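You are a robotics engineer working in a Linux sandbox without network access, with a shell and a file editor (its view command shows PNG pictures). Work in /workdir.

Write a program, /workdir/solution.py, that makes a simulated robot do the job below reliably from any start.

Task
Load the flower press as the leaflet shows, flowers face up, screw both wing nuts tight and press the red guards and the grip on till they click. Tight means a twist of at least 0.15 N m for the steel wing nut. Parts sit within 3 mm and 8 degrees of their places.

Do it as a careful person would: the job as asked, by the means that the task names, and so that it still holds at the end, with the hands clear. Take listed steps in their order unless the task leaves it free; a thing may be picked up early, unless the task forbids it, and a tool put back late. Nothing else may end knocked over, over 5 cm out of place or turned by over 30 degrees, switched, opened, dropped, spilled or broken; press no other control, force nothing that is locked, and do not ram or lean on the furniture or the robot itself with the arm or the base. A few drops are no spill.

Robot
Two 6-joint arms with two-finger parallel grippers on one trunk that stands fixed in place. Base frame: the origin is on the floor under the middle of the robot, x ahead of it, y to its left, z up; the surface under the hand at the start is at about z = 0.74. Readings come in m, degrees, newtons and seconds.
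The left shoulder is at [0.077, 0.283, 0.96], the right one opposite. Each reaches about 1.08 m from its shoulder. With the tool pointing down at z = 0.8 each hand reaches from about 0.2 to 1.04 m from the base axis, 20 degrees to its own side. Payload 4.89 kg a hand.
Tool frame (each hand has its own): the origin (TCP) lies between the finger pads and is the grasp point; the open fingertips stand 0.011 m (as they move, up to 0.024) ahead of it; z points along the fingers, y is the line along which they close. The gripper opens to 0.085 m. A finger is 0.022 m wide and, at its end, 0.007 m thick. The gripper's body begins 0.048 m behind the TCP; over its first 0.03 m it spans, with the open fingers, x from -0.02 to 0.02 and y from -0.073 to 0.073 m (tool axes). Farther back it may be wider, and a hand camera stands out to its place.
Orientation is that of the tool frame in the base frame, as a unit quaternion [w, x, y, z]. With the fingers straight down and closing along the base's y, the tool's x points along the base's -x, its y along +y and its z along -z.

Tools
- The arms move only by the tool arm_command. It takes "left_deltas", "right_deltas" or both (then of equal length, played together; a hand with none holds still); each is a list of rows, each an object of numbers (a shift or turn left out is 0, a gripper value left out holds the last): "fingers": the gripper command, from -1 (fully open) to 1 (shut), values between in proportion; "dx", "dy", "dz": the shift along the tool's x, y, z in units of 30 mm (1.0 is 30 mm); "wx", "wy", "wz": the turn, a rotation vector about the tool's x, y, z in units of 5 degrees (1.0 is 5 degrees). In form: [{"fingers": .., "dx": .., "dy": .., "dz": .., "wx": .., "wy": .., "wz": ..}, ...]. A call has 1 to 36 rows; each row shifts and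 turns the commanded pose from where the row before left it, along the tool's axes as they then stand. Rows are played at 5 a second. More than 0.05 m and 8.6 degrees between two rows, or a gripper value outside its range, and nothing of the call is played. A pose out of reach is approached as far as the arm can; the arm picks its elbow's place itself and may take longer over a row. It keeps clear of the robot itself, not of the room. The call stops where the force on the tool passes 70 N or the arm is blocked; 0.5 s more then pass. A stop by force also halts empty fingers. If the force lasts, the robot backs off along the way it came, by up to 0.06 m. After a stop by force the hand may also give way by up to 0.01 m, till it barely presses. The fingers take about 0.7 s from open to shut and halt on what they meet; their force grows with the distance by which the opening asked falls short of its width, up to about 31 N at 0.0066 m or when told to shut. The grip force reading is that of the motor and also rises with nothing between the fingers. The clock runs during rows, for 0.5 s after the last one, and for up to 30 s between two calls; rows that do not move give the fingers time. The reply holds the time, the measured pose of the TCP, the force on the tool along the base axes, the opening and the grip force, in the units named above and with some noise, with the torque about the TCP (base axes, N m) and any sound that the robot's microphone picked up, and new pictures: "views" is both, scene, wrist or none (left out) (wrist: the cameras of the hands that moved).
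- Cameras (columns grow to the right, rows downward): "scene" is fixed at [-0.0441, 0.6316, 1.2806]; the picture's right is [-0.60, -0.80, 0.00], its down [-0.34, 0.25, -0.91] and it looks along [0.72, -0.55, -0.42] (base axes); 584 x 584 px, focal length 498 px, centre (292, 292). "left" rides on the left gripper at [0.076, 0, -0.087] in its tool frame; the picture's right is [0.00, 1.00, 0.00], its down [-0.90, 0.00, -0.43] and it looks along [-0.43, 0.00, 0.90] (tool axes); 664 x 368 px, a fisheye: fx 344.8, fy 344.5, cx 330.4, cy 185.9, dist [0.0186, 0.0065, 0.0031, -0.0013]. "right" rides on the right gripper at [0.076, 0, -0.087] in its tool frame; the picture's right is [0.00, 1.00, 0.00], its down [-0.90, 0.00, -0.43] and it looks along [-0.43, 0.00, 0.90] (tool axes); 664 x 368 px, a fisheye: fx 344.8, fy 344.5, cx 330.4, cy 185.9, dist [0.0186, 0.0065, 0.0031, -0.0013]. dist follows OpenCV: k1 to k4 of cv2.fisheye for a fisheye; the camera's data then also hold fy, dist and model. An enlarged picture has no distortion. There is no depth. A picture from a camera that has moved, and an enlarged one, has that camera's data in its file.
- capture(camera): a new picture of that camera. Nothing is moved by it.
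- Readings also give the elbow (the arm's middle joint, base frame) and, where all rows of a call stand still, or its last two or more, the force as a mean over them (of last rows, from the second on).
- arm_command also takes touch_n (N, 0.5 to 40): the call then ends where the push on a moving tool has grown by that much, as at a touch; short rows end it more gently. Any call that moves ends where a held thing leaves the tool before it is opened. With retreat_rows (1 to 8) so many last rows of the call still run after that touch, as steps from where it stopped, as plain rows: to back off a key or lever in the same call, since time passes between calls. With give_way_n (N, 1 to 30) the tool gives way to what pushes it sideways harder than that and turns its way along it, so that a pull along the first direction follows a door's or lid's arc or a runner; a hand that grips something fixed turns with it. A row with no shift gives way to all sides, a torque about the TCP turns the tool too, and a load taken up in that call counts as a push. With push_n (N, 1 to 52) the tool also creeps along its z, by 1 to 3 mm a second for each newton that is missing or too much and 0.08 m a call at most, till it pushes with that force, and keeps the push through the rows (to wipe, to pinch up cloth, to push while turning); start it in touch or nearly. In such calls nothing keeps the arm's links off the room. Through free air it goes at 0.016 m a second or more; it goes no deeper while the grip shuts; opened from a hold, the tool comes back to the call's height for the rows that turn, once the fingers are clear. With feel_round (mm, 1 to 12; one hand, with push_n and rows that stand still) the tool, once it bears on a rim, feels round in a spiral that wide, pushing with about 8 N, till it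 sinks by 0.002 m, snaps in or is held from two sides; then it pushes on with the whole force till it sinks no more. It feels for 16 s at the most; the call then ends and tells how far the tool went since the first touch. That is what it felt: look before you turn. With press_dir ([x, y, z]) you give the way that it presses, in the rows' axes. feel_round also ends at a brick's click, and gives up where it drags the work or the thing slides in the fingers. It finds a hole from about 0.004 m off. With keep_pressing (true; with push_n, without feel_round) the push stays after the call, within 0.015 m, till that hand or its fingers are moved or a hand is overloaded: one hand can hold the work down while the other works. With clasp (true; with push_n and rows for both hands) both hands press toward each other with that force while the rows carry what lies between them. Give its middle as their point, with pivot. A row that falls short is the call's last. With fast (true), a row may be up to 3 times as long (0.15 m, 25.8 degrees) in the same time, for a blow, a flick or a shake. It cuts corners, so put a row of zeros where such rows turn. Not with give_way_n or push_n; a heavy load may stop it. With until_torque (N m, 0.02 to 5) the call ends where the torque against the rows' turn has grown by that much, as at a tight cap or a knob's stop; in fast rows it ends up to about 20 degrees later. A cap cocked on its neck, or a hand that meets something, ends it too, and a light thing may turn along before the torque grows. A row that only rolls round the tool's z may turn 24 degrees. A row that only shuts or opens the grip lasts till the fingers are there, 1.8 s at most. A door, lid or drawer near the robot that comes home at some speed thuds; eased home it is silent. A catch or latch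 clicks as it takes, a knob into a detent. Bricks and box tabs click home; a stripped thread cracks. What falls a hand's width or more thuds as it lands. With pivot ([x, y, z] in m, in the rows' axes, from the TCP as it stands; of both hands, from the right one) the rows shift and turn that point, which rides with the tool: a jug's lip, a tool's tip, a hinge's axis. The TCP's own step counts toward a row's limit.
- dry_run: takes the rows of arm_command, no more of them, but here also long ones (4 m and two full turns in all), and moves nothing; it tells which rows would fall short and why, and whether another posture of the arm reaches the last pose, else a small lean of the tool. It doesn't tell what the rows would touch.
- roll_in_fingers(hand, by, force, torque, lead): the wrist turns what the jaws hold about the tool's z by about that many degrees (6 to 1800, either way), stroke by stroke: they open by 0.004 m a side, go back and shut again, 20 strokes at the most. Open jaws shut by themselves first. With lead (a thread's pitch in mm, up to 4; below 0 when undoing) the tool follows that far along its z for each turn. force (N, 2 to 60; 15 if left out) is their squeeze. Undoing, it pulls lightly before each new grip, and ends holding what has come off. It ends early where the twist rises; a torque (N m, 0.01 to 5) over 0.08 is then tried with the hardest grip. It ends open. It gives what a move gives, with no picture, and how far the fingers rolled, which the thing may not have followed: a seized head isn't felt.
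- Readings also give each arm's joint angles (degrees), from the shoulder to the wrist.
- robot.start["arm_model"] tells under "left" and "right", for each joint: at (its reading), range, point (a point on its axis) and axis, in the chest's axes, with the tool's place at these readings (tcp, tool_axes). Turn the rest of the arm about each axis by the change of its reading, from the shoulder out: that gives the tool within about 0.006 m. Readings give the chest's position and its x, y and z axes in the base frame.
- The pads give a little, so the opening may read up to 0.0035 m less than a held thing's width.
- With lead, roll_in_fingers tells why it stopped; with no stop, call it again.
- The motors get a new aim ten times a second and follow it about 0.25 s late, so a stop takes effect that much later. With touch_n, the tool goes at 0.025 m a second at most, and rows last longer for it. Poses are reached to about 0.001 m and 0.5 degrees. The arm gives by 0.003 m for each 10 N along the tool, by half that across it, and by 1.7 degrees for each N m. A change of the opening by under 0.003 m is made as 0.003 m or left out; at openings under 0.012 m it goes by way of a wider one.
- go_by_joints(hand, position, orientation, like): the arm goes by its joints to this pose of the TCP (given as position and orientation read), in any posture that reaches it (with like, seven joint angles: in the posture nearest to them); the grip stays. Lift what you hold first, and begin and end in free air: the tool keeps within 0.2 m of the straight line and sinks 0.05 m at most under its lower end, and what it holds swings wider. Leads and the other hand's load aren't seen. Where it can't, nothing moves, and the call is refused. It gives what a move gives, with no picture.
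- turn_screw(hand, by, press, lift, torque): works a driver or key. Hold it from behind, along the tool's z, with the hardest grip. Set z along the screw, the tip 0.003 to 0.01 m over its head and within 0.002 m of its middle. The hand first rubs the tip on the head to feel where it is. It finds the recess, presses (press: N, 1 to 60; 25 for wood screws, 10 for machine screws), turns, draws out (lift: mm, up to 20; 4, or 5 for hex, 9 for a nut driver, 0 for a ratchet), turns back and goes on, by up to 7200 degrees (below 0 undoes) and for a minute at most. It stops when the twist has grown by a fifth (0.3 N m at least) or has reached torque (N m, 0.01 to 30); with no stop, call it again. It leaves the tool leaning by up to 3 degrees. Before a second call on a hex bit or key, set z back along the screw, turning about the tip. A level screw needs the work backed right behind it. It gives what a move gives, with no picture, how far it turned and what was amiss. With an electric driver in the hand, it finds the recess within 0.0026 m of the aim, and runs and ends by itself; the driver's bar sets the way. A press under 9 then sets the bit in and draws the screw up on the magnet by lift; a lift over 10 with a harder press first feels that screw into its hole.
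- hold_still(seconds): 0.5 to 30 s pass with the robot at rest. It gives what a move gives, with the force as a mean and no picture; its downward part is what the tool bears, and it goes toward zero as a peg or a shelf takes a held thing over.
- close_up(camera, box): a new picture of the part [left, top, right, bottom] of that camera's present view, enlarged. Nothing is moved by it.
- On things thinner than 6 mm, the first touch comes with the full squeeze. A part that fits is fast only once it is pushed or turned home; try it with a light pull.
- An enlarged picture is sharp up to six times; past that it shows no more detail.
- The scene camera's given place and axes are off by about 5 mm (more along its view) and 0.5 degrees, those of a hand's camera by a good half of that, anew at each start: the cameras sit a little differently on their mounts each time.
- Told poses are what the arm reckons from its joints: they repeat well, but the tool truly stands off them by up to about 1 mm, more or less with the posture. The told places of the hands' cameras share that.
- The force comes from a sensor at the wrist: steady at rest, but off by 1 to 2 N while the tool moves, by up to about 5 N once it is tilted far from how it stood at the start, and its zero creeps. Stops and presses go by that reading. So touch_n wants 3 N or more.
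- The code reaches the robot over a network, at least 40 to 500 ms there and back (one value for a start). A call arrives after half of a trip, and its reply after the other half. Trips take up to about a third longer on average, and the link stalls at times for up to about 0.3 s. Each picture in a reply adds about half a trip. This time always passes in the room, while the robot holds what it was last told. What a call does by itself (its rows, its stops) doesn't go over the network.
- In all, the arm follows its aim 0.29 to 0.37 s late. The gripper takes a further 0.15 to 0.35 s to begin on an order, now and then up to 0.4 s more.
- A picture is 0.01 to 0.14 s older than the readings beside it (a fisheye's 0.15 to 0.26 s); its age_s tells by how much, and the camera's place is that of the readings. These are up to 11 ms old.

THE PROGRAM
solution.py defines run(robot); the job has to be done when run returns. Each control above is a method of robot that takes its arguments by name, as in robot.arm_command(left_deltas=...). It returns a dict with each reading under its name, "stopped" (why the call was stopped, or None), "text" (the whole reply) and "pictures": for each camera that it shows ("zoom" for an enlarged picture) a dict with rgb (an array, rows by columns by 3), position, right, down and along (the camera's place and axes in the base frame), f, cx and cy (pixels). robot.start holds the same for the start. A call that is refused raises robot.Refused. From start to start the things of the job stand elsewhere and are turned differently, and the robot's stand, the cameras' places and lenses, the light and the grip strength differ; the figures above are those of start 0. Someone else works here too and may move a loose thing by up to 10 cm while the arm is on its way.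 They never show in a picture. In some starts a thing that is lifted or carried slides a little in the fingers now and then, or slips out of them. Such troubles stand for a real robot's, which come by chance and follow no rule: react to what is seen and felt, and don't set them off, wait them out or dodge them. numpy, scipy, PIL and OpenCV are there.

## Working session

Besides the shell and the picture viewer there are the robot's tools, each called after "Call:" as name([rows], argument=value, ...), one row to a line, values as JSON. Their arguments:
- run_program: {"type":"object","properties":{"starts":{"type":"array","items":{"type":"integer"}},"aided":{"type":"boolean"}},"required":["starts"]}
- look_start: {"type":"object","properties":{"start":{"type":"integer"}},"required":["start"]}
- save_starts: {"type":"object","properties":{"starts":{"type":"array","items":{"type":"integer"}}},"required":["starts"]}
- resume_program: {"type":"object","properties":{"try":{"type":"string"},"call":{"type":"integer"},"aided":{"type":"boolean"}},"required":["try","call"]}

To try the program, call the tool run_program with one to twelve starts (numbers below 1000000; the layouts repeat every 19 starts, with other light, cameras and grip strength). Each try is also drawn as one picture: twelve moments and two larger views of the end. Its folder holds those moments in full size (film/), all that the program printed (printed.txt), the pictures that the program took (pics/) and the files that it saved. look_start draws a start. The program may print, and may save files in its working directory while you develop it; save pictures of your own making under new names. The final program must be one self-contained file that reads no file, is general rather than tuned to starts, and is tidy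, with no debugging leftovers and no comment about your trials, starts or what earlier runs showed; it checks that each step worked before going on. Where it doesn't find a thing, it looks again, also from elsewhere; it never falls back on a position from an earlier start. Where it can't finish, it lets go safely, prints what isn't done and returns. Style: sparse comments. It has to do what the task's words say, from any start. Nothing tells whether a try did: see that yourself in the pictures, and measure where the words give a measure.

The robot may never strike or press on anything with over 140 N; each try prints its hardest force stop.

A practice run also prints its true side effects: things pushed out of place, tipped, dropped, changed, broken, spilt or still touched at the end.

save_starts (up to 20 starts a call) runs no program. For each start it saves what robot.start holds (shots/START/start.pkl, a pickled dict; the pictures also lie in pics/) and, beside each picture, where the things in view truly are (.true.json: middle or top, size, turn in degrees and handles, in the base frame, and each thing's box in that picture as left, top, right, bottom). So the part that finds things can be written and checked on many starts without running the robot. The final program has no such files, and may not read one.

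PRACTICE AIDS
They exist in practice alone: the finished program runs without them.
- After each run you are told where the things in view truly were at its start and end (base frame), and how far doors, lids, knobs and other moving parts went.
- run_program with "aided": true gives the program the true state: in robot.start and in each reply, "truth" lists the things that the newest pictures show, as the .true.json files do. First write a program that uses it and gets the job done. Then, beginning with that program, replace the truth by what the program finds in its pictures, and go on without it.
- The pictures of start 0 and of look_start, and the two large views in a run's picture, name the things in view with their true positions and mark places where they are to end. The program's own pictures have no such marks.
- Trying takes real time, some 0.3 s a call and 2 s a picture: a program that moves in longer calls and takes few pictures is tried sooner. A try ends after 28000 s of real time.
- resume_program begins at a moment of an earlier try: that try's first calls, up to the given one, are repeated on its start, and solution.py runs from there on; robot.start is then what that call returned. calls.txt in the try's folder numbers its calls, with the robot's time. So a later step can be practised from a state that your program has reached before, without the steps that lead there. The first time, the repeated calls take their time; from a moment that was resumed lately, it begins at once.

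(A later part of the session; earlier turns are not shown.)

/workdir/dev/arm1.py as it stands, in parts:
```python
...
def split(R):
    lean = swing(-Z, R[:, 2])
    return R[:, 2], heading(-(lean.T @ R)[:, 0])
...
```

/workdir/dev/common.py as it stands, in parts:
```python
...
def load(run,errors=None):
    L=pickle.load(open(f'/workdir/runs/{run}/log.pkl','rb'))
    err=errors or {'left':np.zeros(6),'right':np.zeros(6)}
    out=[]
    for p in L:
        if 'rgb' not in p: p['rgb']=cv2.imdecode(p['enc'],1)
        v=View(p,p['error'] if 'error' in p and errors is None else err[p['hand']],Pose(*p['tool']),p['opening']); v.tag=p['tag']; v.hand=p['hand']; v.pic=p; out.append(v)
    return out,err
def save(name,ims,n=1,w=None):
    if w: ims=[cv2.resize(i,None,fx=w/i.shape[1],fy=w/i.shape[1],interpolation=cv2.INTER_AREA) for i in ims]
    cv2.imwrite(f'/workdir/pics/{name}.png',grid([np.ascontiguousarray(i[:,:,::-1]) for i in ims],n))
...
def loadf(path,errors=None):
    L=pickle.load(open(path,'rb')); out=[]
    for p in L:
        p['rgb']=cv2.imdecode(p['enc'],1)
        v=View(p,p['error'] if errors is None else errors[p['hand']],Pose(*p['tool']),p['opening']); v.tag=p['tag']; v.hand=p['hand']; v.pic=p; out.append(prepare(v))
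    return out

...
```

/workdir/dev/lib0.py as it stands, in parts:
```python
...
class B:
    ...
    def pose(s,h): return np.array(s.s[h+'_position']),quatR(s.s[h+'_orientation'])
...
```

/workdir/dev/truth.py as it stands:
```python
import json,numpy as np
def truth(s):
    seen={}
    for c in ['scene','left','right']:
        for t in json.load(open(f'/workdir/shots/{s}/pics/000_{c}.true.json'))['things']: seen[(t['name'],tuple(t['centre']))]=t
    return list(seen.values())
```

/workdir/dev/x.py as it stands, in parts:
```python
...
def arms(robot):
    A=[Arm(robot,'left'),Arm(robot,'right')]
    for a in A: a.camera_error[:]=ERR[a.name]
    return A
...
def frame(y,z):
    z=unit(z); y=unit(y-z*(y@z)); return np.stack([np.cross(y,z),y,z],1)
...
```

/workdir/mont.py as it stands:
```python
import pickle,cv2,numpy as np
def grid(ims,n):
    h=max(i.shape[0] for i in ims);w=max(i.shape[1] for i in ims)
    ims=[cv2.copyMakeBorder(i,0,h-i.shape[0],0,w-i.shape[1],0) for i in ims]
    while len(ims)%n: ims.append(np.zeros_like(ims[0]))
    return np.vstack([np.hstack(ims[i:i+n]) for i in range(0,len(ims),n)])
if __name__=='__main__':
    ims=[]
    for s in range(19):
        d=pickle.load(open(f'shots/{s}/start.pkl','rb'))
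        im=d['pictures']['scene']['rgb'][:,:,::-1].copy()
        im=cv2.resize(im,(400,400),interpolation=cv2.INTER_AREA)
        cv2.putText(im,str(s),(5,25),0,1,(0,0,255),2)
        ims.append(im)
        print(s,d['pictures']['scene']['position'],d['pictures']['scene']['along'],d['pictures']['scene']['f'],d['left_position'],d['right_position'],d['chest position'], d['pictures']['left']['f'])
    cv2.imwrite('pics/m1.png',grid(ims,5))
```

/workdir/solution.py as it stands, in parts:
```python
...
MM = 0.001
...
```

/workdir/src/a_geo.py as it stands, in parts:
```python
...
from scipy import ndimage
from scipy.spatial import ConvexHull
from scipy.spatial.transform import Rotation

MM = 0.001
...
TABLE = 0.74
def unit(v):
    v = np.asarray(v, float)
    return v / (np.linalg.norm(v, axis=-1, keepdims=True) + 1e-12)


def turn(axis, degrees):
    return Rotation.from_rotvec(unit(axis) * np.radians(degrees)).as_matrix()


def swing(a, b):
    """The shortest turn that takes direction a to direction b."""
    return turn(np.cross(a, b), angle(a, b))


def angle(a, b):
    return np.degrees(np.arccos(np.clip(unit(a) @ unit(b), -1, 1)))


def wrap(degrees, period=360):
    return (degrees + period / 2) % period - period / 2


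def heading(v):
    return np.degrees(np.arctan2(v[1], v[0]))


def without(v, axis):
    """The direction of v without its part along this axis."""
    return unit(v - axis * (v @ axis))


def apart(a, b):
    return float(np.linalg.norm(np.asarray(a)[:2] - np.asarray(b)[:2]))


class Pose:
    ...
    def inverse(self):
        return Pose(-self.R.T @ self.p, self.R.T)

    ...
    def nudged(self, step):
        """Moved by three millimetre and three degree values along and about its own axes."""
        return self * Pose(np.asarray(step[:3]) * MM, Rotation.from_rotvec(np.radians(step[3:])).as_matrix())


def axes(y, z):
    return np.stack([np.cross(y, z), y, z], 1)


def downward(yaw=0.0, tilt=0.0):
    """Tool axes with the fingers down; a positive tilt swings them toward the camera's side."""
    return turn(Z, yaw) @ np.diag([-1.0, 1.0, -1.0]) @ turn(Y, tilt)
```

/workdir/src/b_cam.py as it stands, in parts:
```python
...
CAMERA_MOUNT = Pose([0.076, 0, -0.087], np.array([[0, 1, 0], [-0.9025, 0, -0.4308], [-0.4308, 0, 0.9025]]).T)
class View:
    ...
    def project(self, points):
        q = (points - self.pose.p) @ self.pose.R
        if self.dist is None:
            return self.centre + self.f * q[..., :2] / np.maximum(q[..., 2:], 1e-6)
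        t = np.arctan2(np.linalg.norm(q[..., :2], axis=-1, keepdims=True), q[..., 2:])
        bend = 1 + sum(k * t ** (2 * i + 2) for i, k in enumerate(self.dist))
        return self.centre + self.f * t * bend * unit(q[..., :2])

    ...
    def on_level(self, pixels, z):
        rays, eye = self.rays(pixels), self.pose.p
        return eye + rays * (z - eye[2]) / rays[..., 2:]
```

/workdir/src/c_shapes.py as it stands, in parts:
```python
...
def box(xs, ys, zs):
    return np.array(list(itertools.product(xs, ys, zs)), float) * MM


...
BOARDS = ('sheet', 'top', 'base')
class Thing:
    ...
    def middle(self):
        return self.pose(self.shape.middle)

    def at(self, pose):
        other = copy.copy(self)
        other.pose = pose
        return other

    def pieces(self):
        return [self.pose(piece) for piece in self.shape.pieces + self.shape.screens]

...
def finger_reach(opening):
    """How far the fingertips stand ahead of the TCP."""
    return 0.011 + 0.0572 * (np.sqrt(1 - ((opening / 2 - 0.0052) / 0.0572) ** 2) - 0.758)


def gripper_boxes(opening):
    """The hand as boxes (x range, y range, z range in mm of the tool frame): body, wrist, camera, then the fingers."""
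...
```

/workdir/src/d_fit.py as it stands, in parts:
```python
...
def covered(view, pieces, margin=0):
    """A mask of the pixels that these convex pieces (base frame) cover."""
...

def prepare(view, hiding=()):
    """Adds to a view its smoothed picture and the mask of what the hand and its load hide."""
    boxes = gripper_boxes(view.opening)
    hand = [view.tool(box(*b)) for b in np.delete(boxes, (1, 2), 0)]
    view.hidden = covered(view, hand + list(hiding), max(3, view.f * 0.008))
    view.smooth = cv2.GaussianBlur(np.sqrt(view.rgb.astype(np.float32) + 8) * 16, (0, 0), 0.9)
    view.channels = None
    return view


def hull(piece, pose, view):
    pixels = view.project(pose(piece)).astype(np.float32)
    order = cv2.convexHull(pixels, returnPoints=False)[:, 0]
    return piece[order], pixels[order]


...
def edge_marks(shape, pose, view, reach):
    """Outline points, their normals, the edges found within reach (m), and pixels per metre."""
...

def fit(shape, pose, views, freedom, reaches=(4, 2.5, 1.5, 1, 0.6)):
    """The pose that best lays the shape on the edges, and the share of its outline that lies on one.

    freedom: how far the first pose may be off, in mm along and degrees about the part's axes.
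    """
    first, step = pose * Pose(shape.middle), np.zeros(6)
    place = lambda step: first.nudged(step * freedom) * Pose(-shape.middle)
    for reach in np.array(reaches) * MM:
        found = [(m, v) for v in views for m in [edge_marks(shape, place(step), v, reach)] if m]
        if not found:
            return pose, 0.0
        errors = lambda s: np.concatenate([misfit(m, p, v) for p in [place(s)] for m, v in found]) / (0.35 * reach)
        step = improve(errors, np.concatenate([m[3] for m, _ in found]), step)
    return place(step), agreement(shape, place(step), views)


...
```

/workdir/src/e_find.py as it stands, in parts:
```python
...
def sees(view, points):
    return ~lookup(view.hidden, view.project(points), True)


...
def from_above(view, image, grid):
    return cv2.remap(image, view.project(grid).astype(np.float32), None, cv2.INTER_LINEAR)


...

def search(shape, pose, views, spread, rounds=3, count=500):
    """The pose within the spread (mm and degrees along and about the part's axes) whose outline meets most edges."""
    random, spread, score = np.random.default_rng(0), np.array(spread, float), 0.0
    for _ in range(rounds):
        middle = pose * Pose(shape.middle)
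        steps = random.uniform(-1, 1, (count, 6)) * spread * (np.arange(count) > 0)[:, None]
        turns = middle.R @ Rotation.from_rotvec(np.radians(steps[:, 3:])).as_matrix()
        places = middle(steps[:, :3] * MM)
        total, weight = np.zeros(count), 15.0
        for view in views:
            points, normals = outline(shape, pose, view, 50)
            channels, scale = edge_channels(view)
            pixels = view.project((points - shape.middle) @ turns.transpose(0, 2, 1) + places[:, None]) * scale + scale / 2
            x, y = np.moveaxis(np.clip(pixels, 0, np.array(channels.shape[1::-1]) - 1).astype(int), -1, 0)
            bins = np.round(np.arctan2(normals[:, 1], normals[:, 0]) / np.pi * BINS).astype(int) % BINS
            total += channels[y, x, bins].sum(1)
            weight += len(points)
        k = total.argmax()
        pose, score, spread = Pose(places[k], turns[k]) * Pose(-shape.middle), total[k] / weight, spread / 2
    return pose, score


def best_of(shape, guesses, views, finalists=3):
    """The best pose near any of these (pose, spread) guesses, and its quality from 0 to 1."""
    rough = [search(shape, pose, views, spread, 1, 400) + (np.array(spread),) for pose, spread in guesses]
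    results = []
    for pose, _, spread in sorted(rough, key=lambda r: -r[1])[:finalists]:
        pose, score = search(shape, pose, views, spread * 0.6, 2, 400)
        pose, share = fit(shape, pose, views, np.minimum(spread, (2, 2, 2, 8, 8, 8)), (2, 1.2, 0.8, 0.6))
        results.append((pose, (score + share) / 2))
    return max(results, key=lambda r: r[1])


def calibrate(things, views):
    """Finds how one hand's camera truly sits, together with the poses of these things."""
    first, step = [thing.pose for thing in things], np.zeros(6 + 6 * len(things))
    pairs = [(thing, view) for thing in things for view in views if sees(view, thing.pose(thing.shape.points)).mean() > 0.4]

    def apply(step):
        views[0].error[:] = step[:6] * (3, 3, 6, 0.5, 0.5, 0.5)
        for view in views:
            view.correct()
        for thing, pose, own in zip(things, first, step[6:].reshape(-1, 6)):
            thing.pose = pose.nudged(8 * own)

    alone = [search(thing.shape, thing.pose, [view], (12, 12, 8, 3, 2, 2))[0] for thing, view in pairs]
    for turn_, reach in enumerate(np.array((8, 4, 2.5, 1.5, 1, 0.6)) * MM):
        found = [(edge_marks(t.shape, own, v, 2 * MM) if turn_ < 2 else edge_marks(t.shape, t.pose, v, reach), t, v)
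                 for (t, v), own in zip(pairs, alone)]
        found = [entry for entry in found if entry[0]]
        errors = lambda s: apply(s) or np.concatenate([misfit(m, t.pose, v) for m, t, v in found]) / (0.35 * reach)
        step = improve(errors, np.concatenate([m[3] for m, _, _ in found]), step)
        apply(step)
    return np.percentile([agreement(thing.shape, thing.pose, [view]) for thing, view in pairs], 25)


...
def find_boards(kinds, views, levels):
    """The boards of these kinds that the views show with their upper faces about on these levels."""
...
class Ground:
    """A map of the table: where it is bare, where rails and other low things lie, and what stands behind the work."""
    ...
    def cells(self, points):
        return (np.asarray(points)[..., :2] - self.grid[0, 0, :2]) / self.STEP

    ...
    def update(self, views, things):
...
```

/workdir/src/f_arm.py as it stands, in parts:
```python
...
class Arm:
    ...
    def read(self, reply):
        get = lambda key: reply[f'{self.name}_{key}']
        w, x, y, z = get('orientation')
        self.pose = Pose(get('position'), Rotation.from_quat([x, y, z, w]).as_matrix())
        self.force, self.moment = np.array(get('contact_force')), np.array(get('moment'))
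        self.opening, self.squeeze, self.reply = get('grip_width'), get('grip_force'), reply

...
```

```bash
cd /workdir && python3 - <<'E'
s=open('src/e_find.py').read()
s=s.replace("""    for turn_, reach in enumerate(np.array((8, 4, 2.5, 1.5, 1, 0.6)) * MM):
        found = [(edge_marks(t.shape, own, v, 2 * MM) if turn_ < 2 else edge_marks(t.shape, t.pose, v, reach), t, v)
                 for (t, v), own in zip(pairs, alone)]
        found = [entry for entry in found if entry[0]]
""","""    for reach in np.array((30, 10, 4, 2.5, 1.5, 1, 0.6)) * MM:
        found = [(edge_marks(t.shape, own if reach > 3 * MM else t.pose, v, min(reach, 2 * MM)), t, v)
                 for (t, v), own in zip(pairs, alone)]
        found = [entry for entry in found if entry[0]]
""")
s=s.replace("alone = [search(thing.shape, thing.pose, [view], (12, 12, 8, 3, 2, 2))[0] for thing, view in pairs]","alone = [best_of(thing.shape, [(thing.pose, (18, 14, 8, 3, 2, 2))], [view])[0] for thing, view in pairs]")
open('src/e_find.py','w').write(s)
E
cat > dev/t12.py <<'E'
exec(open('/workdir/dev/common.py').read())
import multiprocessing as mp
cv2.setNumThreads(1); np.set_printoptions(precision=2,suppress=True,linewidth=200)
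def job(s):
    err={'left':np.zeros(6),'right':np.zeros(6)}
    A=loadf(f'/workdir/data/{s}.pkl',err); o=[s]
    for h in err:
        C=[v for v in A if v.hand==h]; c=C[-1].on_level(np.array([332,260]),.75)
        sheets=[t for t in find_boards(['sheet'],[C[1],C[2],C[4]],[.754]) if t.name!='blank']
        S=sorted(sheets,key=lambda t:apart(t.middle,c))[:3]
        t0=time.time();q=calibrate(S,C); o+=[round(q,2),err[h]]
    print(*o,round(time.time()-t0),flush=True)
if __name__=='__main__': mp.Pool(2).map(job,[16]+list(range(16))+[17,18],1)
E
OMP_NUM_THREADS=1 python3 dev/t12.py
```

```text
0 0.71 [-1.64 -0.09  4.86  0.2  -0.15 -0.11] 0.79 [-1.21  0.58 -3.49 -0.32  0.14  0.05] 1
16 0.74 [ 0.64 -1.51  3.56 -0.08 -0.18 -0.02] 0.15 [-1.13 11.86  8.53 -1.01  0.21  0.04] 2
1 0.7 [ 0.17  1.03  2.09 -0.03 -0.15 -0.29] 0.16 [ 3.13 -4.89 -0.5   0.67 -0.2   0.19] 1
2 0.82 [0.5  1.85 2.61 0.07 0.2  0.11] 0.92 [-0.19 -1.05  0.65 -0.56  0.03 -0.37] 1
3 0.71 [ 1.09 -2.71 -2.3  -0.1  -0.03 -0.07] 0.77 [-2.03 -0.91 -5.   -0.13  0.13  0.37] 1
4 0.65 [ 0.38 -0.96 -0.43  0.33  0.28 -0.11] 0.66 [-0.81 -0.96 -0.43 -0.23 -0.03 -0.05] 1
5 0.69 [-0.64 -0.09  0.65 -0.03 -0.01  0.48] 0.81 [ 2.65 -1.08 -0.3   0.01  0.07  0.02] 1
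6 0.75 [ 1.8  -3.63 -0.32 -0.17 -0.03 -0.2 ] 0.87 [ 1.03 -0.14  0.25 -0.02  0.14 -0.31] 1
7 0.16 [6.89 2.46 4.71 0.11 0.56 0.52] 0.91 [-1.47 -1.64  1.49  0.05  0.17 -0.32] 1
8 0.76 [-1.86  2.49 -0.27  0.13  0.29  0.14] 0.86 [-2.08 -1.6  -0.45  0.05  0.11  0.14] 1
9 0.72 [-0.59  1.4  -0.01  0.   -0.24 -0.26] 0.89 [ 1.18  0.87 -9.08 -0.3  -0.13  0.12] 1
10 0.82 [ 1.89 -0.45 -0.66 -0.07  0.1  -0.14] 0.87 [ 1.31 -1.2   1.52  0.18  0.21 -0.13] 1
11 0.67 [-0.31 -0.42 -3.21 -0.11 -0.17 -0.36] 0.13 [  0.58   7.27 -10.19  -0.58   0.9   -0.04] 1
12 0.69 [ 1.19 -2.31  4.34 -0.15 -0.06 -0.05] 0.9 [-0.82 -1.21 -2.76 -0.29  0.18  0.22] 1
13 0.68 [ 1.9  -0.75 -1.17  0.09  0.14 -0.38] 0.75 [-1.44  0.42 -0.44 -0.27  0.08  0.04] 2
14 0.6 [-1.61 -0.96  6.91  0.09 -0.14 -0.21] 0.2 [ 2.79  7.82 -3.51 -0.2  -0.19  0.38] 2
15 0.67 [ 0.46 -1.88 -3.18 -0.26  0.1   0.12] 0.87 [ 1.95 -0.95 -5.27 -0.11 -0.14 -0.  ] 1
17 0.71 [-1.25  0.33  0.84 -0.06  0.09  0.24] 0.76 [-0.78 -0.89  6.12  0.38 -0.04 -0.07] 1
18 0.68 [-2.5  -0.77  6.47  0.14 -0.19  0.3 ] 0.74 [ 0.16 -2.84  0.38  0.06 -0.02  0.05] 1
```

```bash
cd /workdir && python3 - <<'E'
s=open('src/e_find.py').read()
a=s.index("    alone = [best_of(");b=s.index("        errors = lambda s: apply(s)")
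s=s[:a]+"""    found = [(edge_marks(t.shape, best_of(t.shape, [(t.pose, (18, 14, 8, 3, 2, 2))], [v])[0], v, 1.5 * MM), t, v) for t, v in pairs]
    for reach in np.array((20, 8, 4, 2.5, 1.5, 1, 0.6)) * MM:
        if reach < 3 * MM:
            found = [(edge_marks(t.shape, t.pose, v, reach), t, v) for t, v in pairs]
        found = [entry for entry in found if entry[0]]
"""+s[b:]
open('src/e_find.py','w').write(s)
E
OMP_NUM_THREADS=1 python3 dev/t12.py
```

```text
0 0.73 [-1.76 -0.13  5.18  0.19 -0.11 -0.12] 0.79 [-1.21  0.59 -3.49 -0.32  0.14  0.05] 1
16 0.76 [ 0.8  -1.42  3.77 -0.06 -0.22 -0.01] 0.87 [-0.48  3.54  5.39 -0.38  0.09 -0.03] 2
2 0.82 [0.49 1.85 2.6  0.07 0.2  0.11] 0.92 [-0.19 -1.04  0.65 -0.56  0.03 -0.37] 1
1 0.69 [ 0.17  1.04  2.08 -0.02 -0.15 -0.29] 0.87 [ 1.78 -3.06 -3.3   0.16 -0.16  0.21] 1
3 0.71 [ 0.93 -2.74 -1.85 -0.1   0.01 -0.08] 0.77 [-2.02 -0.92 -4.99 -0.13  0.13  0.37] 1
4 0.72 [ 0.5  -1.13 -0.07  0.32  0.27 -0.2 ] 0.63 [-0.79 -0.99 -0.45 -0.24 -0.03 -0.05] 1
5 0.69 [-0.63 -0.1   0.65 -0.04 -0.01  0.47] 0.66 [ 2.69 -1.21 -0.23 -0.02  0.06  0.03] 1
6 0.77 [ 1.79 -3.57 -0.35 -0.16 -0.03 -0.2 ] 0.89 [ 1.03 -0.14  0.25 -0.02  0.14 -0.31] 1
7 0.65 [ 2.82  2.86 -0.36  0.23  0.36  0.32] 0.91 [-1.47 -1.64  1.5   0.05  0.17 -0.32] 1
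8 0.76 [-1.86  2.49 -0.27  0.13  0.29  0.14] 0.86 [-2.08 -1.6  -0.44  0.05  0.11  0.14] 1
9 0.73 [-0.69  1.51 -0.13  0.03 -0.22 -0.24] 0.89 [ 1.19  0.86 -9.09 -0.3  -0.13  0.12] 1
10 0.81 [ 1.96 -0.33 -0.77 -0.05  0.09 -0.14] 0.86 [ 1.31 -1.2   1.52  0.18  0.21 -0.13] 1
11 0.7 [-0.37 -0.59 -3.13 -0.13 -0.15 -0.34] 0.88 [ 1.19  2.96 -0.87 -0.17  0.36 -0.09] 1
12 0.69 [ 1.23 -2.31  4.33 -0.15 -0.07 -0.05] 0.89 [-0.82 -1.22 -2.76 -0.3   0.18  0.22] 1
13 0.68 [ 1.89 -0.76 -1.17  0.08  0.14 -0.38] 0.75 [-1.44  0.42 -0.44 -0.27  0.08  0.04] 1
14 0.65 [-1.22 -1.54  5.57 -0.1  -0.26  0.1 ] 0.75 [ 2.32  2.48  1.08 -0.3  -0.27  0.22] 1
15 0.74 [ 0.68 -1.93 -3.21 -0.27  0.06  0.14] 0.88 [ 1.95 -0.95 -5.27 -0.11 -0.14 -0.  ] 1
17 0.71 [-1.25  0.32  0.84 -0.06  0.09  0.24] 0.87 [-0.8  -1.05  6.18  0.35 -0.04 -0.08] 1
18 0.72 [-2.54 -0.78  6.67  0.15 -0.19  0.32] 0.86 [ 0.19 -2.88  0.38  0.04 -0.02  0.04] 1
```

```bash
cd /workdir && python3 - <<'E'
s=open('src/d_fit.py').read()
a=s.index("def prepare(");b=s.index("def hull(")
s=s[:a]+'''def prepare(view):
    """Adds to a view its smoothed picture and the mask of what the hand hides."""
    fingers = [view.tool(box(*b)) for b in gripper_boxes(view.opening)[3:]]
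    view.hidden = covered(view, fingers, max(3, view.f * 0.008))
    view.smooth = cv2.GaussianBlur(np.sqrt(view.rgb.astype(np.float32) + 8) * 16, (0, 0), 0.9)
    view.channels = None
    return view


def masked(view, thing):
    other = copy.copy(view)
    other.hidden = view.hidden | covered(view, thing.pieces(), max(3, view.f * 0.008))
    return other


'''+s[b:]
a=s.index("def fit(");b=s.index("    for reach in np.array(reaches)")
s=s[:a]+'''def pivot_of(shape, pose, frame):
    pivot = Pose(pose(shape.middle), pose.R if frame is None else frame)
    return pivot, pivot.inverse() * pose


def fit(shape, pose, views, freedom, reaches=(4, 2.5, 1.5, 1, 0.6), frame=None):
    """The pose that best lays the shape on the edges, and the share of its outline that lies on one.

    freedom: how far the first pose may be off, in mm along and degrees about the part's or the frame's axes.
    """
    (pivot, inner), step = pivot_of(shape, pose, frame), np.zeros(6)
    place = lambda step: pivot.nudged(step * freedom) * inner
'''+s[b:]
open('src/d_fit.py','w').write(s)
s=open('src/e_find.py').read()
s=s.replace("def search(shape, pose, views, spread, rounds=3, count=500):","def search(shape, pose, views, spread, rounds, frame=None, count=400):")
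s=s.replace("        middle = pose * Pose(shape.middle)\n","        pivot, inner = pivot_of(shape, pose, frame)\n")
s=s.replace("turns = middle.R @","turns = pivot.R @").replace("places = middle(steps","places = pivot(steps")
s=s.replace("view.project((points - shape.middle) @ turns","view.project(inner(points) @ turns")
s=s.replace("Pose(places[k], turns[k]) * Pose(-shape.middle), total[k]","Pose(places[k], turns[k]) * inner, total[k]")
s=s.replace("def best_of(shape, guesses, views, finalists=3):","def best_of(shape, guesses, views, finalists=3, frame=None):")
s=s.replace("spread, 1, 400) +","spread, 1, frame) +").replace("spread * 0.6, 2, 400)","spread * 0.6, 2, frame)").replace("(2, 1.2, 0.8, 0.6))","(2, 1.2, 0.8, 0.6), frame)")
open('src/e_find.py','w').write(s)
E
cat > dev/t13.py <<'E'
exec(open('/workdir/dev/common.py').read())
cv2.setNumThreads(1); np.set_printoptions(precision=2,suppress=True,linewidth=200)
O=pickle.load(open('data/all.pkl','rb'))
NEED={'divider':5,'washer':2,'nut':2,'guard':2,'blank':0}
def things_of(s):
    out,err=O[s]; T=[]
    for o in sorted(out,key=lambda o:-o['q']):
        if sum(t.name==o['name'] for t in T)<NEED.get(o['name'],1): T.append(Thing(o['kind'],Pose(o['p'],o['R']),o['name'],o['q']))
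    return T,err
if __name__=='__main__':
  ims=[]
  for s in map(int,sys.argv[1:]):
    T,err=things_of(s); V=[v for v in loadf(f'data/{s}.pkl',err) if v.tag=='survey']
    g=Ground(); t0=time.time(); g.update(V,T); print(s,time.time()-t0,len(g.walls))
    acc=np.zeros(g.grid.shape,float); n=np.zeros(g.grid.shape[:2])+1e-6
    for v in V:
        m=sees(v,g.grid); acc+=from_above(v,v.rgb,g.grid)*m[...,None]; n+=m
    im=(acc/n[...,None]).astype(np.uint8); im2=im.copy()
    im2[g.rough]=(255,0,255); im2[~g.inside]//=2
    for w in g.walls:
        c=g.cells(w).astype(int); im2[c[1],c[0]]=(0,min(255,int((w[2]-.74)*1000)),255)
    ims+=[i.transpose(1,0,2)[::-1,::-1][60:350] for i in (im,im2)]
  save('ground',ims,4)
E
OMP_NUM_THREADS=1 python3 dev/t13.py 13 10 6 11 3 17
cat > /tmp/f.py <<'E'
exec(open('/workdir/dev/common.py').read())
O=pickle.load(open('data/all.pkl','rb')); ims=[]
v=loadf('data/2.pkl',O[2][1])[-4]
ys=np.arange(25,85,.15);zs=np.arange(-40,20,.15)
for x in (11,0):
    g=np.stack(np.broadcast_arrays(x,ys[None],zs[::-1,None]),-1)*MM
    im=from_above(v,v.rgb,v.tool(g)).copy()
    for b in gripper_boxes(v.opening)[6:]:
        cv2.rectangle(im,(int((b[1,0]-25)/.15),int((20-b[2,0])/.15)),(int((b[1,1]-25)/.15),int((20-b[2,1])/.15)),(255,0,255),1)
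    ims.append((255*(im/255)**.6).astype(np.uint8))
save('fing',ims,2)
E
python3 /tmp/f.py
```

```text
13 0.3979465961456299 10508
10 0.38696765899658203 7564
6 0.3937692642211914 7828
11 0.3955223560333252 10198
3 0.4118177890777588 11013
17 0.5032787322998047 6627
```

View /workdir/pics/ground.png

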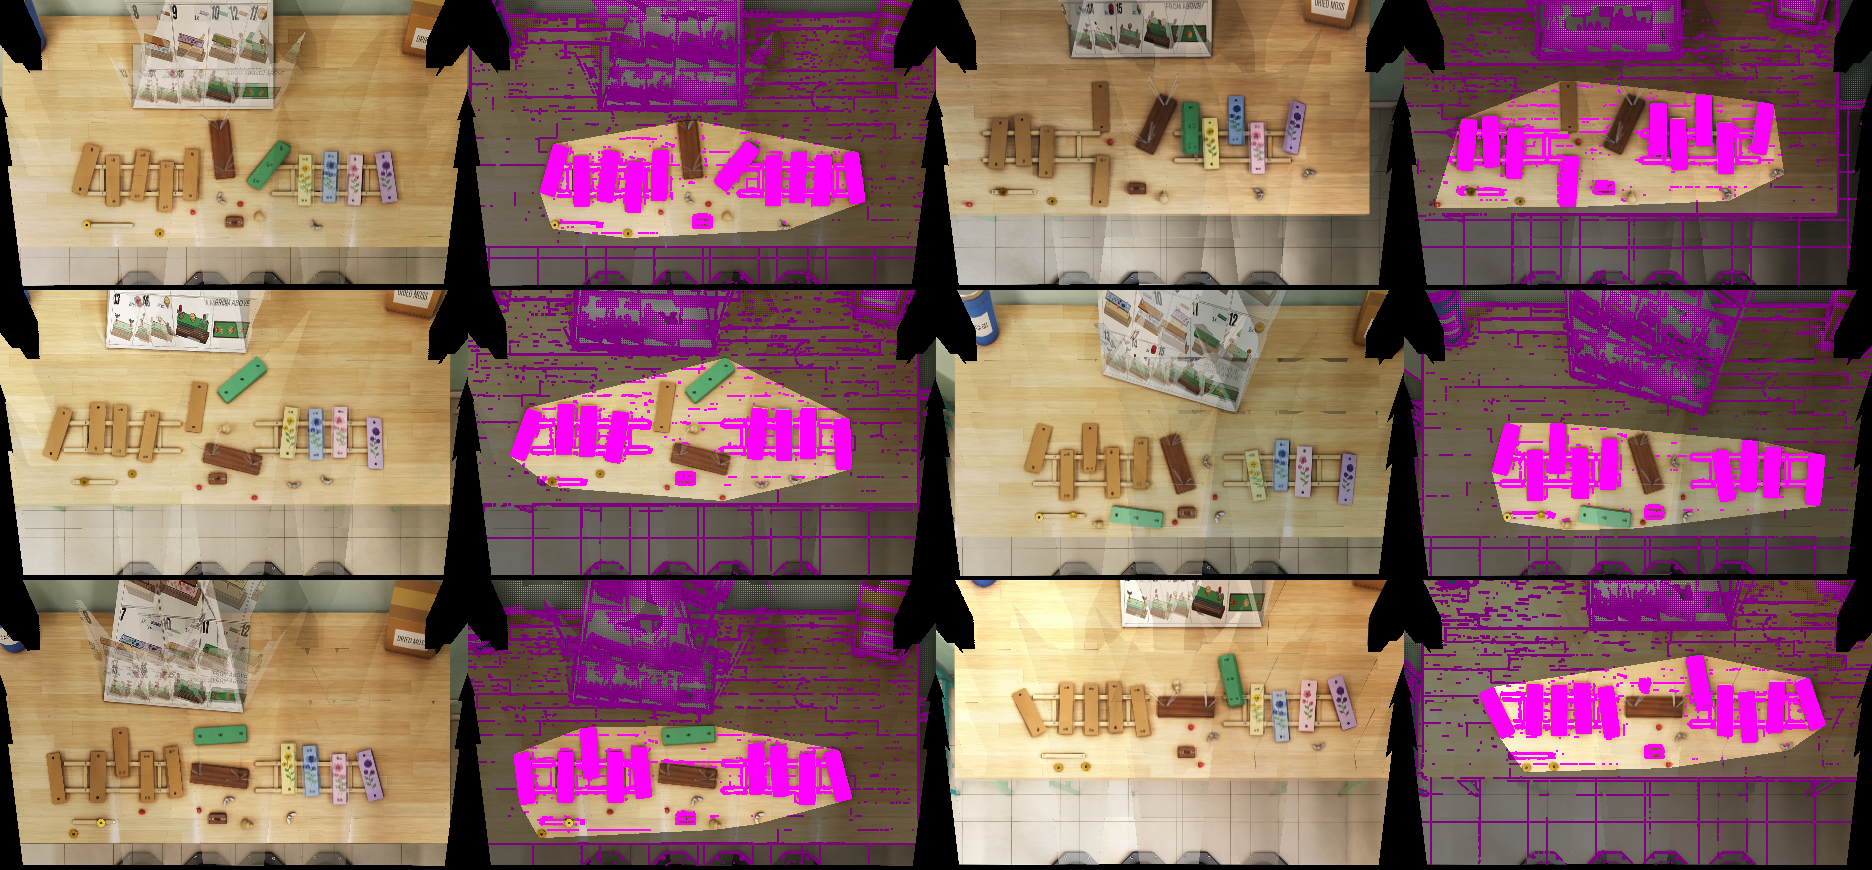

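View /workdir/pics/fing.png

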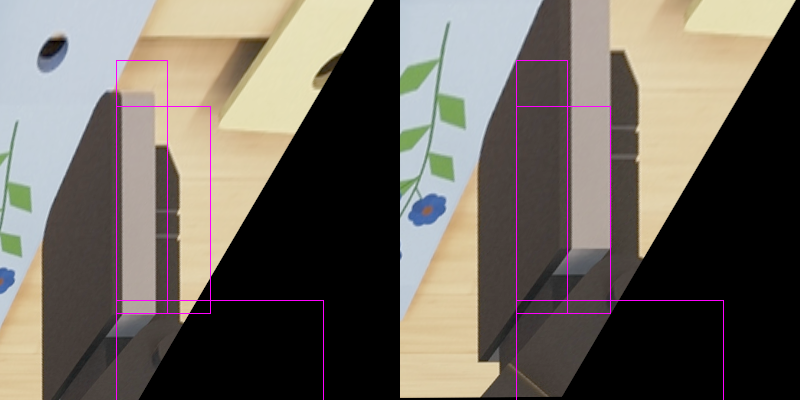

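```bash
cd /workdir && cat > src/f_arm.py <<'E'


# ---------------------------------------------------------------- one arm

SHOULDER = np.array([0.06, 0.42, 0.96])
LONGEST, ROLL_RANGE = 0.805, 163


class Trouble(Exception):
    """A step did not work; the job looks again and goes on from what it sees."""


def lean_and_yaw(R):
    return R[:, 2], heading(-(swing(-Z, R[:, 2]).T @ R)[:, 0])


def vantage(point, distance, yaw, tilt):
    """The tool pose from which the camera sees the point just clear of the fingers."""
    R = downward(yaw, tilt)
    return Pose(point - distance * R @ CAMERA_MOUNT.R @ turn(X, 8) @ Z - R @ CAMERA_MOUNT.p, R)


class Arm:
    def __init__(self, robot, name):
        self.robot, self.name = robot, name
        self.side = 1 if name == 'left' else -1
        self.shoulder = SHOULDER * [1, self.side, 1]
        self.rest = Pose([0.5, 0.5 * self.side, 1.0], downward())
        self.lens = robot.start['pictures'][name]
        self.camera_error, self.bias = np.zeros(6), np.zeros(3)
        self.load, self.clicked = None, False
        self.read(robot.start)
        self.aim = self.pose

    def read(self, reply):
        get = lambda key: reply[f'{self.name}_{key}']
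        w, x, y, z = get('orientation')
        self.pose = Pose(get('position') + self.bias, Rotation.from_quat([x, y, z, w]).as_matrix())
        self.force, self.moment, self.opening = get('contact_force'), get('moment'), get('grip_width')
        self.clicked |= any(line.startswith('heard') and ('snap' in line or 'click' in line)
                            for line in reply.get('text', '').split('\n'))
        self.reply = reply

    @property
    def carried(self):
        return self.load.at(self.pose * self.load.pose)

    def wrist(self, pose):
        """The wrist's middle, the way out from the shoulder, and the way of the wrist's first link."""
        z = pose.R[:, 2]
        middle = pose.p - 0.242 * z
        x, y, _ = middle - self.shoulder
        azimuth = np.arctan2(y, x) + self.side * np.arcsin(min(1, 0.134 / np.hypot(x, y)))
        out = np.array([np.cos(azimuth), np.sin(azimuth), 0])
        link = (z @ out) * Z - z[2] * out
        return middle, out, link / np.sqrt(link @ link)

    def posture(self, pose):
        """How far the arm is stretched, the wrist's roll and the arm's heading at this pose."""
        middle, out, link = self.wrist(pose)
        span, (x, y, _) = middle - 0.1 * link - self.shoulder, link @ pose.R
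        return np.hypot(span @ out, span[2]), heading((-x, y)), heading(out)

    def joints(self, pose):
        """Middles of balls of 6 cm radius that cover the wrist and the forearm's end."""
        middle, out, link = self.wrist(pose)
        bend = middle - 0.1 * link
        forearm = bend + 0.127 * self.side * np.cross(Z, out)
        return np.array([middle + 0.07 * pose.R[:, 2], middle, bend, (bend + forearm) / 2, forearm,
                         forearm - 0.1 * out, forearm - 0.2 * out])

    def strain(self, pose):
        """The cost of standing at this pose; infinite where the arm cannot."""
        (stretch, roll, _), across = self.posture(pose), -pose.p[1] * self.side
        if not 0.25 < stretch < LONGEST or abs(roll) > ROLL_RANGE or across > 0.22:
            return np.inf
        return 10 * max(0, stretch - 0.76) + abs(roll) / 400 + 2 * max(0, across)

    def drawn_in(self, pose):
        stretch, _, azimuth = self.posture(pose)
        return pose.shifted(turn(Z, azimuth) @ X * 1.1 * min(0, LONGEST + 0.005 - stretch))

    def path(self, start, goal, step=0.04, degrees=8):
        """Poses along a straight line, turning the way that the wrist's range allows."""
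        ends = []
        for pose in (start, goal):
            lean, yaw = lean_and_yaw(pose.R)
            _, roll, azimuth = self.posture(pose)
            ends.append((lean, azimuth - roll + wrap(yaw - azimuth + roll)))
        (lean0, yaw0), (lean1, yaw1) = ends
        leaning = angle(lean0, lean1)
        spin = np.hypot(leaning, abs(yaw1 - yaw0) + leaning * angle(lean0, -Z) / 100)
        count = int(np.ceil(max(np.linalg.norm(goal.p - start.p) / step, spin / degrees, 1e-6)))
        return [Pose(start.p + t * (goal.p - start.p),
                     swing(-Z, turn(np.cross(lean0, lean1), t * leaning) @ lean0) @ downward(yaw0 + t * (yaw1 - yaw0)))
                for t in np.arange(1, count + 1) / count]

    def follow(self, poses, opening=None, still=1, **options):
        """Plays the poses as rows. Tells whether the arm stopped early."""
        rows, first, poses = [], self.aim, list(poses)
        poses += poses[-1:] * still
        for a, b in zip([self.aim] + poses, poses):
            d = a.inverse() * b
            values = np.concatenate([d.p / 0.03, np.degrees(Rotation.from_matrix(d.R).as_rotvec()) / 5])
            rows.append(dict(zip(('dx', 'dy', 'dz', 'wx', 'wy', 'wz'), np.round(values, 6).tolist())))
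        if opening is not None:
            rows[0]['fingers'] = float(np.clip(1 - 2 * opening / 0.085, -1, 1))
        for i in range(0, len(rows), 36):
            self.read(self.robot.arm_command(**{self.name + '_deltas': rows[i:i + 36]}, **options))
            if self.reply['stopped']:
                break
        stopped = bool(self.reply['stopped'])
        self.aim = self.pose if stopped or 'push_n' in options else poses[-1]
        if stopped and 'touch_n' in options:
            near = min(poses, key=lambda pose: np.linalg.norm(pose.p - self.pose.p))
            way = unit(poses[-1].p - first.p)
            self.aim = near.shifted(way * (way @ (self.pose.p - near.p)))
        if self.load and ('left the tool' in str(self.reply['stopped']) or self.opening < 0.004):
            raise Trouble(f'the {self.load.name} slipped out')
        return stopped

    def move(self, goal, opening=None, step=0.04, **options):
        return self.follow(self.path(self.aim, goal, step), opening, **options)

    def feel(self, goal, newtons=4, step=0.0015):
        """Goes slowly toward the goal. Tells whether it touched something."""
        return self.move(goal, step=step, touch_n=newtons)

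    def push(self, newtons, poses=None, **options):
        """Presses straight down, at rest or along these poses."""
        down = (self.aim.R.T @ -Z).tolist()
        return self.follow(poses or [self.aim] * 5, push_n=newtons, press_dir=down, **options)

    def turning(self, degrees, about, step=5):
        """Poses of a clockwise turn about the upright through this point."""
        turns = np.linspace(0, degrees, int(np.ceil(abs(degrees) / step)) + 1)[1:]
        return [Pose(about, turn(-Z, t)) * Pose(-about) * self.aim for t in turns]

    def settle(self, goal):
        """Moves to the goal and corrects what the arm misses it by."""
        for tolerance in (0.45, 0.55, 0.65, 0.75, 0.85, 1.5):
            if self.move(goal):
                break
            spin = np.degrees(Rotation.from_matrix(goal.R.T @ self.pose.R).as_rotvec())
            shift = self.pose.p - goal.p
            shifted = max(np.hypot(*shift[:2]), abs(shift[2]) / 1.5) > tolerance * MM
            turned = max(abs(spin[2]) * 2, np.hypot(*spin[:2])) > tolerance
            if not (shifted or turned):
                return
            self.aim = Pose(self.pose.p if shifted else goal.p, self.pose.R if turned else goal.R)
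        raise Trouble(f'the {self.name} hand does not come to its place')

    def grip(self, opening):
        self.load = None
        self.follow([self.aim], opening, still=0)
        return self.opening

    def look(self, at=None, width=1.0):
        """An enlarged picture about this point, some width metres across."""
        centre, half = np.array([332.0, 184.0]), 184
        camera = self.pose * CAMERA_MOUNT
        if at is not None:
            lens = View(dict(self.lens, position=camera.p, **dict(zip(('right', 'down', 'along'), camera.R.T))), self.camera_error)
            half = int(np.clip(lens.f * width / 2 / np.linalg.norm(at - camera.p), 56, 184))
            centre = np.clip(lens.project(at), half, [664 - half, 368 - half]).round()
        reply = self.robot.close_up(camera=self.name, box=[int(v) for v in (*(centre - half), *(centre + half))])
        picture = reply['pictures']['zoom']
        offset = picture['position'] - camera.p
        self.bias, self.pose, self.aim = self.bias + offset, self.pose.shifted(offset), self.aim.shifted(offset)
        return prepare(View(picture, self.camera_error, self.pose, self.opening))
E
cat > src/g_plan.py <<'E'


# ---------------------------------------------------------------- planning (gaps and depths in mm)

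Hold = namedtuple('Hold', 'width z deepest least lean')
HOLDS = {'sheet': Hold(45, 2, 7, 0.5, 36), 'top': Hold(48, 6, 6, 0, 36), 'base': Hold(56, 10, 7, 0, 0),
         'washer': Hold(24, 2.5, 3.3, 0.7, 36), 'nut': Hold(38, 13, 6.5, 3, 4), 'guard': Hold(14, 9, 5, 1, 25),
         'grip': Hold(28, 26, 7, 2, 56)}
LEANS = (0, 10, -10, 20, -20, 35, -35, 45, -45, 55, -55)
SPARE = 10
STANDOFF = Pose(-Z * 0.04)

Grasp = namedtuple('Grasp', 'cost held depth')
Place = namedtuple('Place', 'cost pose rise lean drop spin')
Move = namedtuple('Move', 'cost arm grasp place drop')


def height_of(pose, boxes):
    return (pose.p[2] - TABLE) / MM + (boxes * pose.R[2][:, None]).min(2).sum(1).min()


def bounds(shape):
    return np.array([np.stack([piece.min(0), piece.max(0)], 1) for piece in shape.pieces + shape.screens]) / MM


class Space:
    """Obstacles as points, and low clutter that is better not touched."""

    def __init__(self, clouds, clutter=()):
        self.points, self.clutter = np.vstack([np.zeros((0, 3))] + list(clouds)), np.reshape(clutter, (-1, 3))

    def gap(self, pose, boxes, points=None):
        points = self.points if points is None else points
        local = pose.inverse()(points[points[:, 2] > TABLE + (height_of(pose, boxes) - 25) * MM]) / MM
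        local = local[((local > boxes.min((0, 2)) - 25) & (local < boxes.max((0, 2)) + 25)).all(1)]
        outside = np.maximum(np.maximum(boxes[:, None, :, 0] - local, local - boxes[:, None, :, 1]), 0)
        return np.sqrt((outside ** 2).sum(2).min(initial=625))

    def room(self, arm, tool, opening):
        """The gap between the arm and anything else; beyond the fingers 6 mm more are kept."""
        boxes, joints = gripper_boxes(opening), arm.joints(tool)
        near = self.points[self.points[:, 2] > joints[:, 2].min() - 0.09]
        wrist = min(joints[:, 2].min() - TABLE, cdist(joints, near).min(initial=1)) / MM - 60
        body = min(self.gap(tool, boxes[:3]), height_of(tool, boxes[:3]), wrist)
        return min(body - 6, self.gap(tool, boxes[3:]), height_of(tool, boxes[3:]) + 4)

    def free(self, arm, tool, opening, margin):
        if arm.load:
            pose, boxes = tool * arm.load.pose, bounds(arm.load.shape)
            if min(self.gap(pose, boxes), height_of(pose, boxes) - 12) < margin:
                return False
        return self.room(arm, tool, opening) >= margin and height_of(tool, gripper_boxes(opening)) >= margin + 12

    def route(self, arm, goal, opening):
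        """Poses that go up, across and down, no higher than is needed."""
        start = arm.aim
        for margin in (12, 4):
            for floor in min(start.p[2], goal.p[2]) + np.arange(0, 0.3, 0.02):
                over = [arm.drawn_in(pose.shifted(Z * max(0, floor - pose.p[2]))) for pose in (start, goal)]
                across = [arm.drawn_in(pose) for pose in over[:1] + arm.path(*over, step=0.02)]
                if all(self.free(arm, pose, opening, margin) for pose in across):
                    legs = [arm.path(start, over[0]), map(arm.drawn_in, arm.path(*over, 0.036)), arm.path(over[1], goal)]
                    return [pose for leg in map(list, legs) for pose in leg + leg[-1:]]
        raise Trouble(f'the {arm.name} hand finds no free way')


def closing_axes(thing):
    length, side, axis = thing.pose.R.T
    if thing.kind in BOARDS:
        level = unit(np.cross(Z, length)) * np.sign(axis[2])
        return [side] + [unit(side + level), level] * bool(angle(side, level) > 4)
    if thing.kind == 'nut':
        return [length]
    if abs(axis[2]) > 0.98:
        return [without(turn(Z, yaw) @ X, axis) for yaw in range(0, 180, 15)]
    return [turn(axis, degrees) @ unit(np.cross(axis, Z)) for degrees in (0, -12, 12)]


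def pad_point(depth, down, width):
    """The middle of the line across the pad that lies this far above its lowest corner."""
    x = np.sign(down[0]) * (11 - min(22, depth / max(abs(down[0]), 1e-6)) / 2)
    back = (depth + max(0, depth - 22 * abs(down[0]))) / down[2] / 2
    return np.array([x * MM, 0, finger_reach(width * MM) - back * MM])


def grasps(thing):
    """Ways to take a thing, each with the thing's pose in the tool frame."""
    hold, (length, _, axis), board = HOLDS[thing.kind], thing.pose.R.T, thing.kind in BOARDS
    up = axis if board or thing.kind == 'washer' else Z
    fingers = gripper_boxes((hold.width + SPARE) * MM)[3:]
    for y, flip, lean in itertools.product(closing_axes(thing), (1, -1), LEANS):
        R = axes(y * flip, turn(y, lean) @ without(-up, y))
        down, uneven = R.T @ without(-up, y), hold.width / 2 * abs(y @ up) * board
        for rank, offset in enumerate((10, -10, 30, -30, 50) if board else (0,)):
            contact = thing.pose(Z * hold.z * MM) - length * np.sign(length @ R[:, 0]) * offset * MM
            tool = lambda depth: Pose(contact - R @ pad_point(depth + uneven, down, hold.width), R)
            deepest = hold.deepest - max(0, 1.3 - height_of(tool(hold.deepest), fingers))
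            for depth in {deepest, min(deepest, hold.least + 2)} if deepest >= hold.least else ():
                cost = (abs(lean) + angle(R[:, 2], -Z)) / 50 + 0.15 * rank + 0.1 * uneven + 0.15 * (hold.deepest - depth)
                for shift in (0, -3, 3):
                    yield Grasp(cost + abs(shift) / 6, Pose(Y * shift * MM) * tool(depth).inverse() * thing.pose, depth)


def place_strain(arm, place, held):
    tool = place.pose * held.inverse()
    if angle(tool.R[:, 2], -Z) > place.lean or arm.posture(tool)[1] + place.spin > ROLL_RANGE:
        return np.inf
    return place.cost + arm.strain(tool) + arm.strain(tool.shifted(Z * place.rise)) / 2


def release_height(arm, place, held, width, space):
    """How far above its place the thing has to be let go for the hand to stay clear, or None."""
    tool = place.pose * held.inverse()
    for drop in range(place.drop + 1):
        raised = tool.shifted(Z * drop * MM)
        if height_of(raised, gripper_boxes(width * MM)) > 0 and all(
                space.room(arm, raised, opening * MM) >= 1 for opening in (width, width + SPARE)):
            return drop


def plan(arms, thing, places, before, after):
    """The cheapest way to bring the thing to one of the places, or None. The spaces are with and without it."""
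    width, best = HOLDS[thing.kind].width, Move(np.inf, None, None, None, None)
    upright = places[0].pose.R[2] if places else Z
    picks = [(grasp.cost + arm.strain(tool) + arm.strain((tool * STANDOFF).shifted(Z * 0.01)) / 2, arm, grasp, tool)
             for grasp in grasps(thing) if places and angle(grasp.held.R @ upright, -Z) <= places[0].lean
             for tool in [thing.pose * grasp.held.inverse()] for arm in arms]
    for cost, arm, grasp, tool in sorted(picks, key=lambda pick: pick[0]):
        if cost + min(place.cost for place in places) >= best.cost:
            break
        room = before.room(arm, tool, (width + SPARE) * MM)
        if room < 1:
            continue
        cost += 0.3 * max(0, 4 - room) + 0.5 * (before.gap(tool, gripper_boxes((width + SPARE) * MM), before.clutter) < 2)
        held = Pose(-Y * grasp.held(thing.shape.middle)[1]) * grasp.held
        options = [(cost + place_strain(arm, place, held), place) for place in places if cost + place.cost < best.cost]
        for total, place in sorted(options, key=lambda option: option[0])[:12]:
            drop = release_height(arm, place, held, width, after) if total < best.cost else None
            if drop is not None and total + 0.06 * drop < best.cost:
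                best = Move(total + 0.06 * drop, arm, grasp, place, drop)
    return best if best.arm else None


def stop_poses(press, end):
    """Poses of shut fingers beside this end of the press, on the side to which tightening turns it."""
    for lean, bearing, flip in itertools.product((35, 25, 45), (50, 75, 25, 100), (1, -1)):
        z = turn(Z, -bearing) @ turn(Y, lean * end) @ -Z
        tool = Pose(np.array([65 * end, -30 * end, 42]) * MM - z * finger_reach(0), axes(without(Y, z) * flip, z))
        gap = Space([press.shape.cloud]).gap
        while gap(tool, gripper_boxes(0)) < 1.5:
            tool = tool.shifted(-Y * end * MM)
        yield press.pose * tool


def over_stud(press, x, height, yaw=0.0):
    return Pose(press.pose([x * MM, 0, height * MM]), downward(yaw))


def teams(arms, press, x, space):
    """Ways to tighten the nut at x, best first: the turning arm, the other arm and its pose as a stop."""
    found = []
    for worker, helper in (arms, arms[::-1]):
        low, high = (over_stud(press, x, height) for height in (95, 150))
        if worker.strain(high) == np.inf:
            continue
        for stop in stop_poses(press, -np.sign(x)):
            hand = stop(box((0,), (0,), (-60, -120)))
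            apart_ = cdist(np.vstack([helper.joints(stop), hand]), np.vstack([worker.joints(low), low(-Z * 0.09)])).min()
            cost = worker.strain(high) + helper.strain(stop) + helper.strain(stop * STANDOFF) + 30 * max(0, 0.22 - apart_)
            if cost < np.inf and apart_ > 0.165 and space.room(helper, stop, 0) >= 1:
                found.append((cost, worker, helper, stop))
    return [team[1:] for team in sorted(found, key=lambda team: team[0])]
E
python3 - <<'E'
s=open('/workdir/src/a_geo.py').read()
s=s.replace("from scipy.spatial import ConvexHull\n","from scipy.spatial import ConvexHull\nfrom scipy.spatial.distance import cdist\n")
open('/workdir/src/a_geo.py','w').write(s)
E
ls runs/035_start1/ | head; grep -n "heard" -r runs/035_start1/printed.txt | head -3; cat runs/035_start1/calls.txt | tail -3
```

```text
calls.txt
film
film.png
ge-1.png
ge1.png
gh-1.png
gh1.png
gp-1.png
gp1.png
log.pkl
10:    30 [ 1.83 -0.72 85.67] yaw -9.87 z [-0.015  0.005  1.   ] [-4.1  0.9 26. ] 0.0133 ['heard: snap']
20:    30 [ 1.17  0.98 84.4 ] yaw 0.17 z [-0.008 -0.007  1.   ] [-2.9 -0.8 23.4] 0.0137 ['heard: snap']
686 1106.3 s close_up
687 1107.5 s arm_command
688 1110.5 s arm_command
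```

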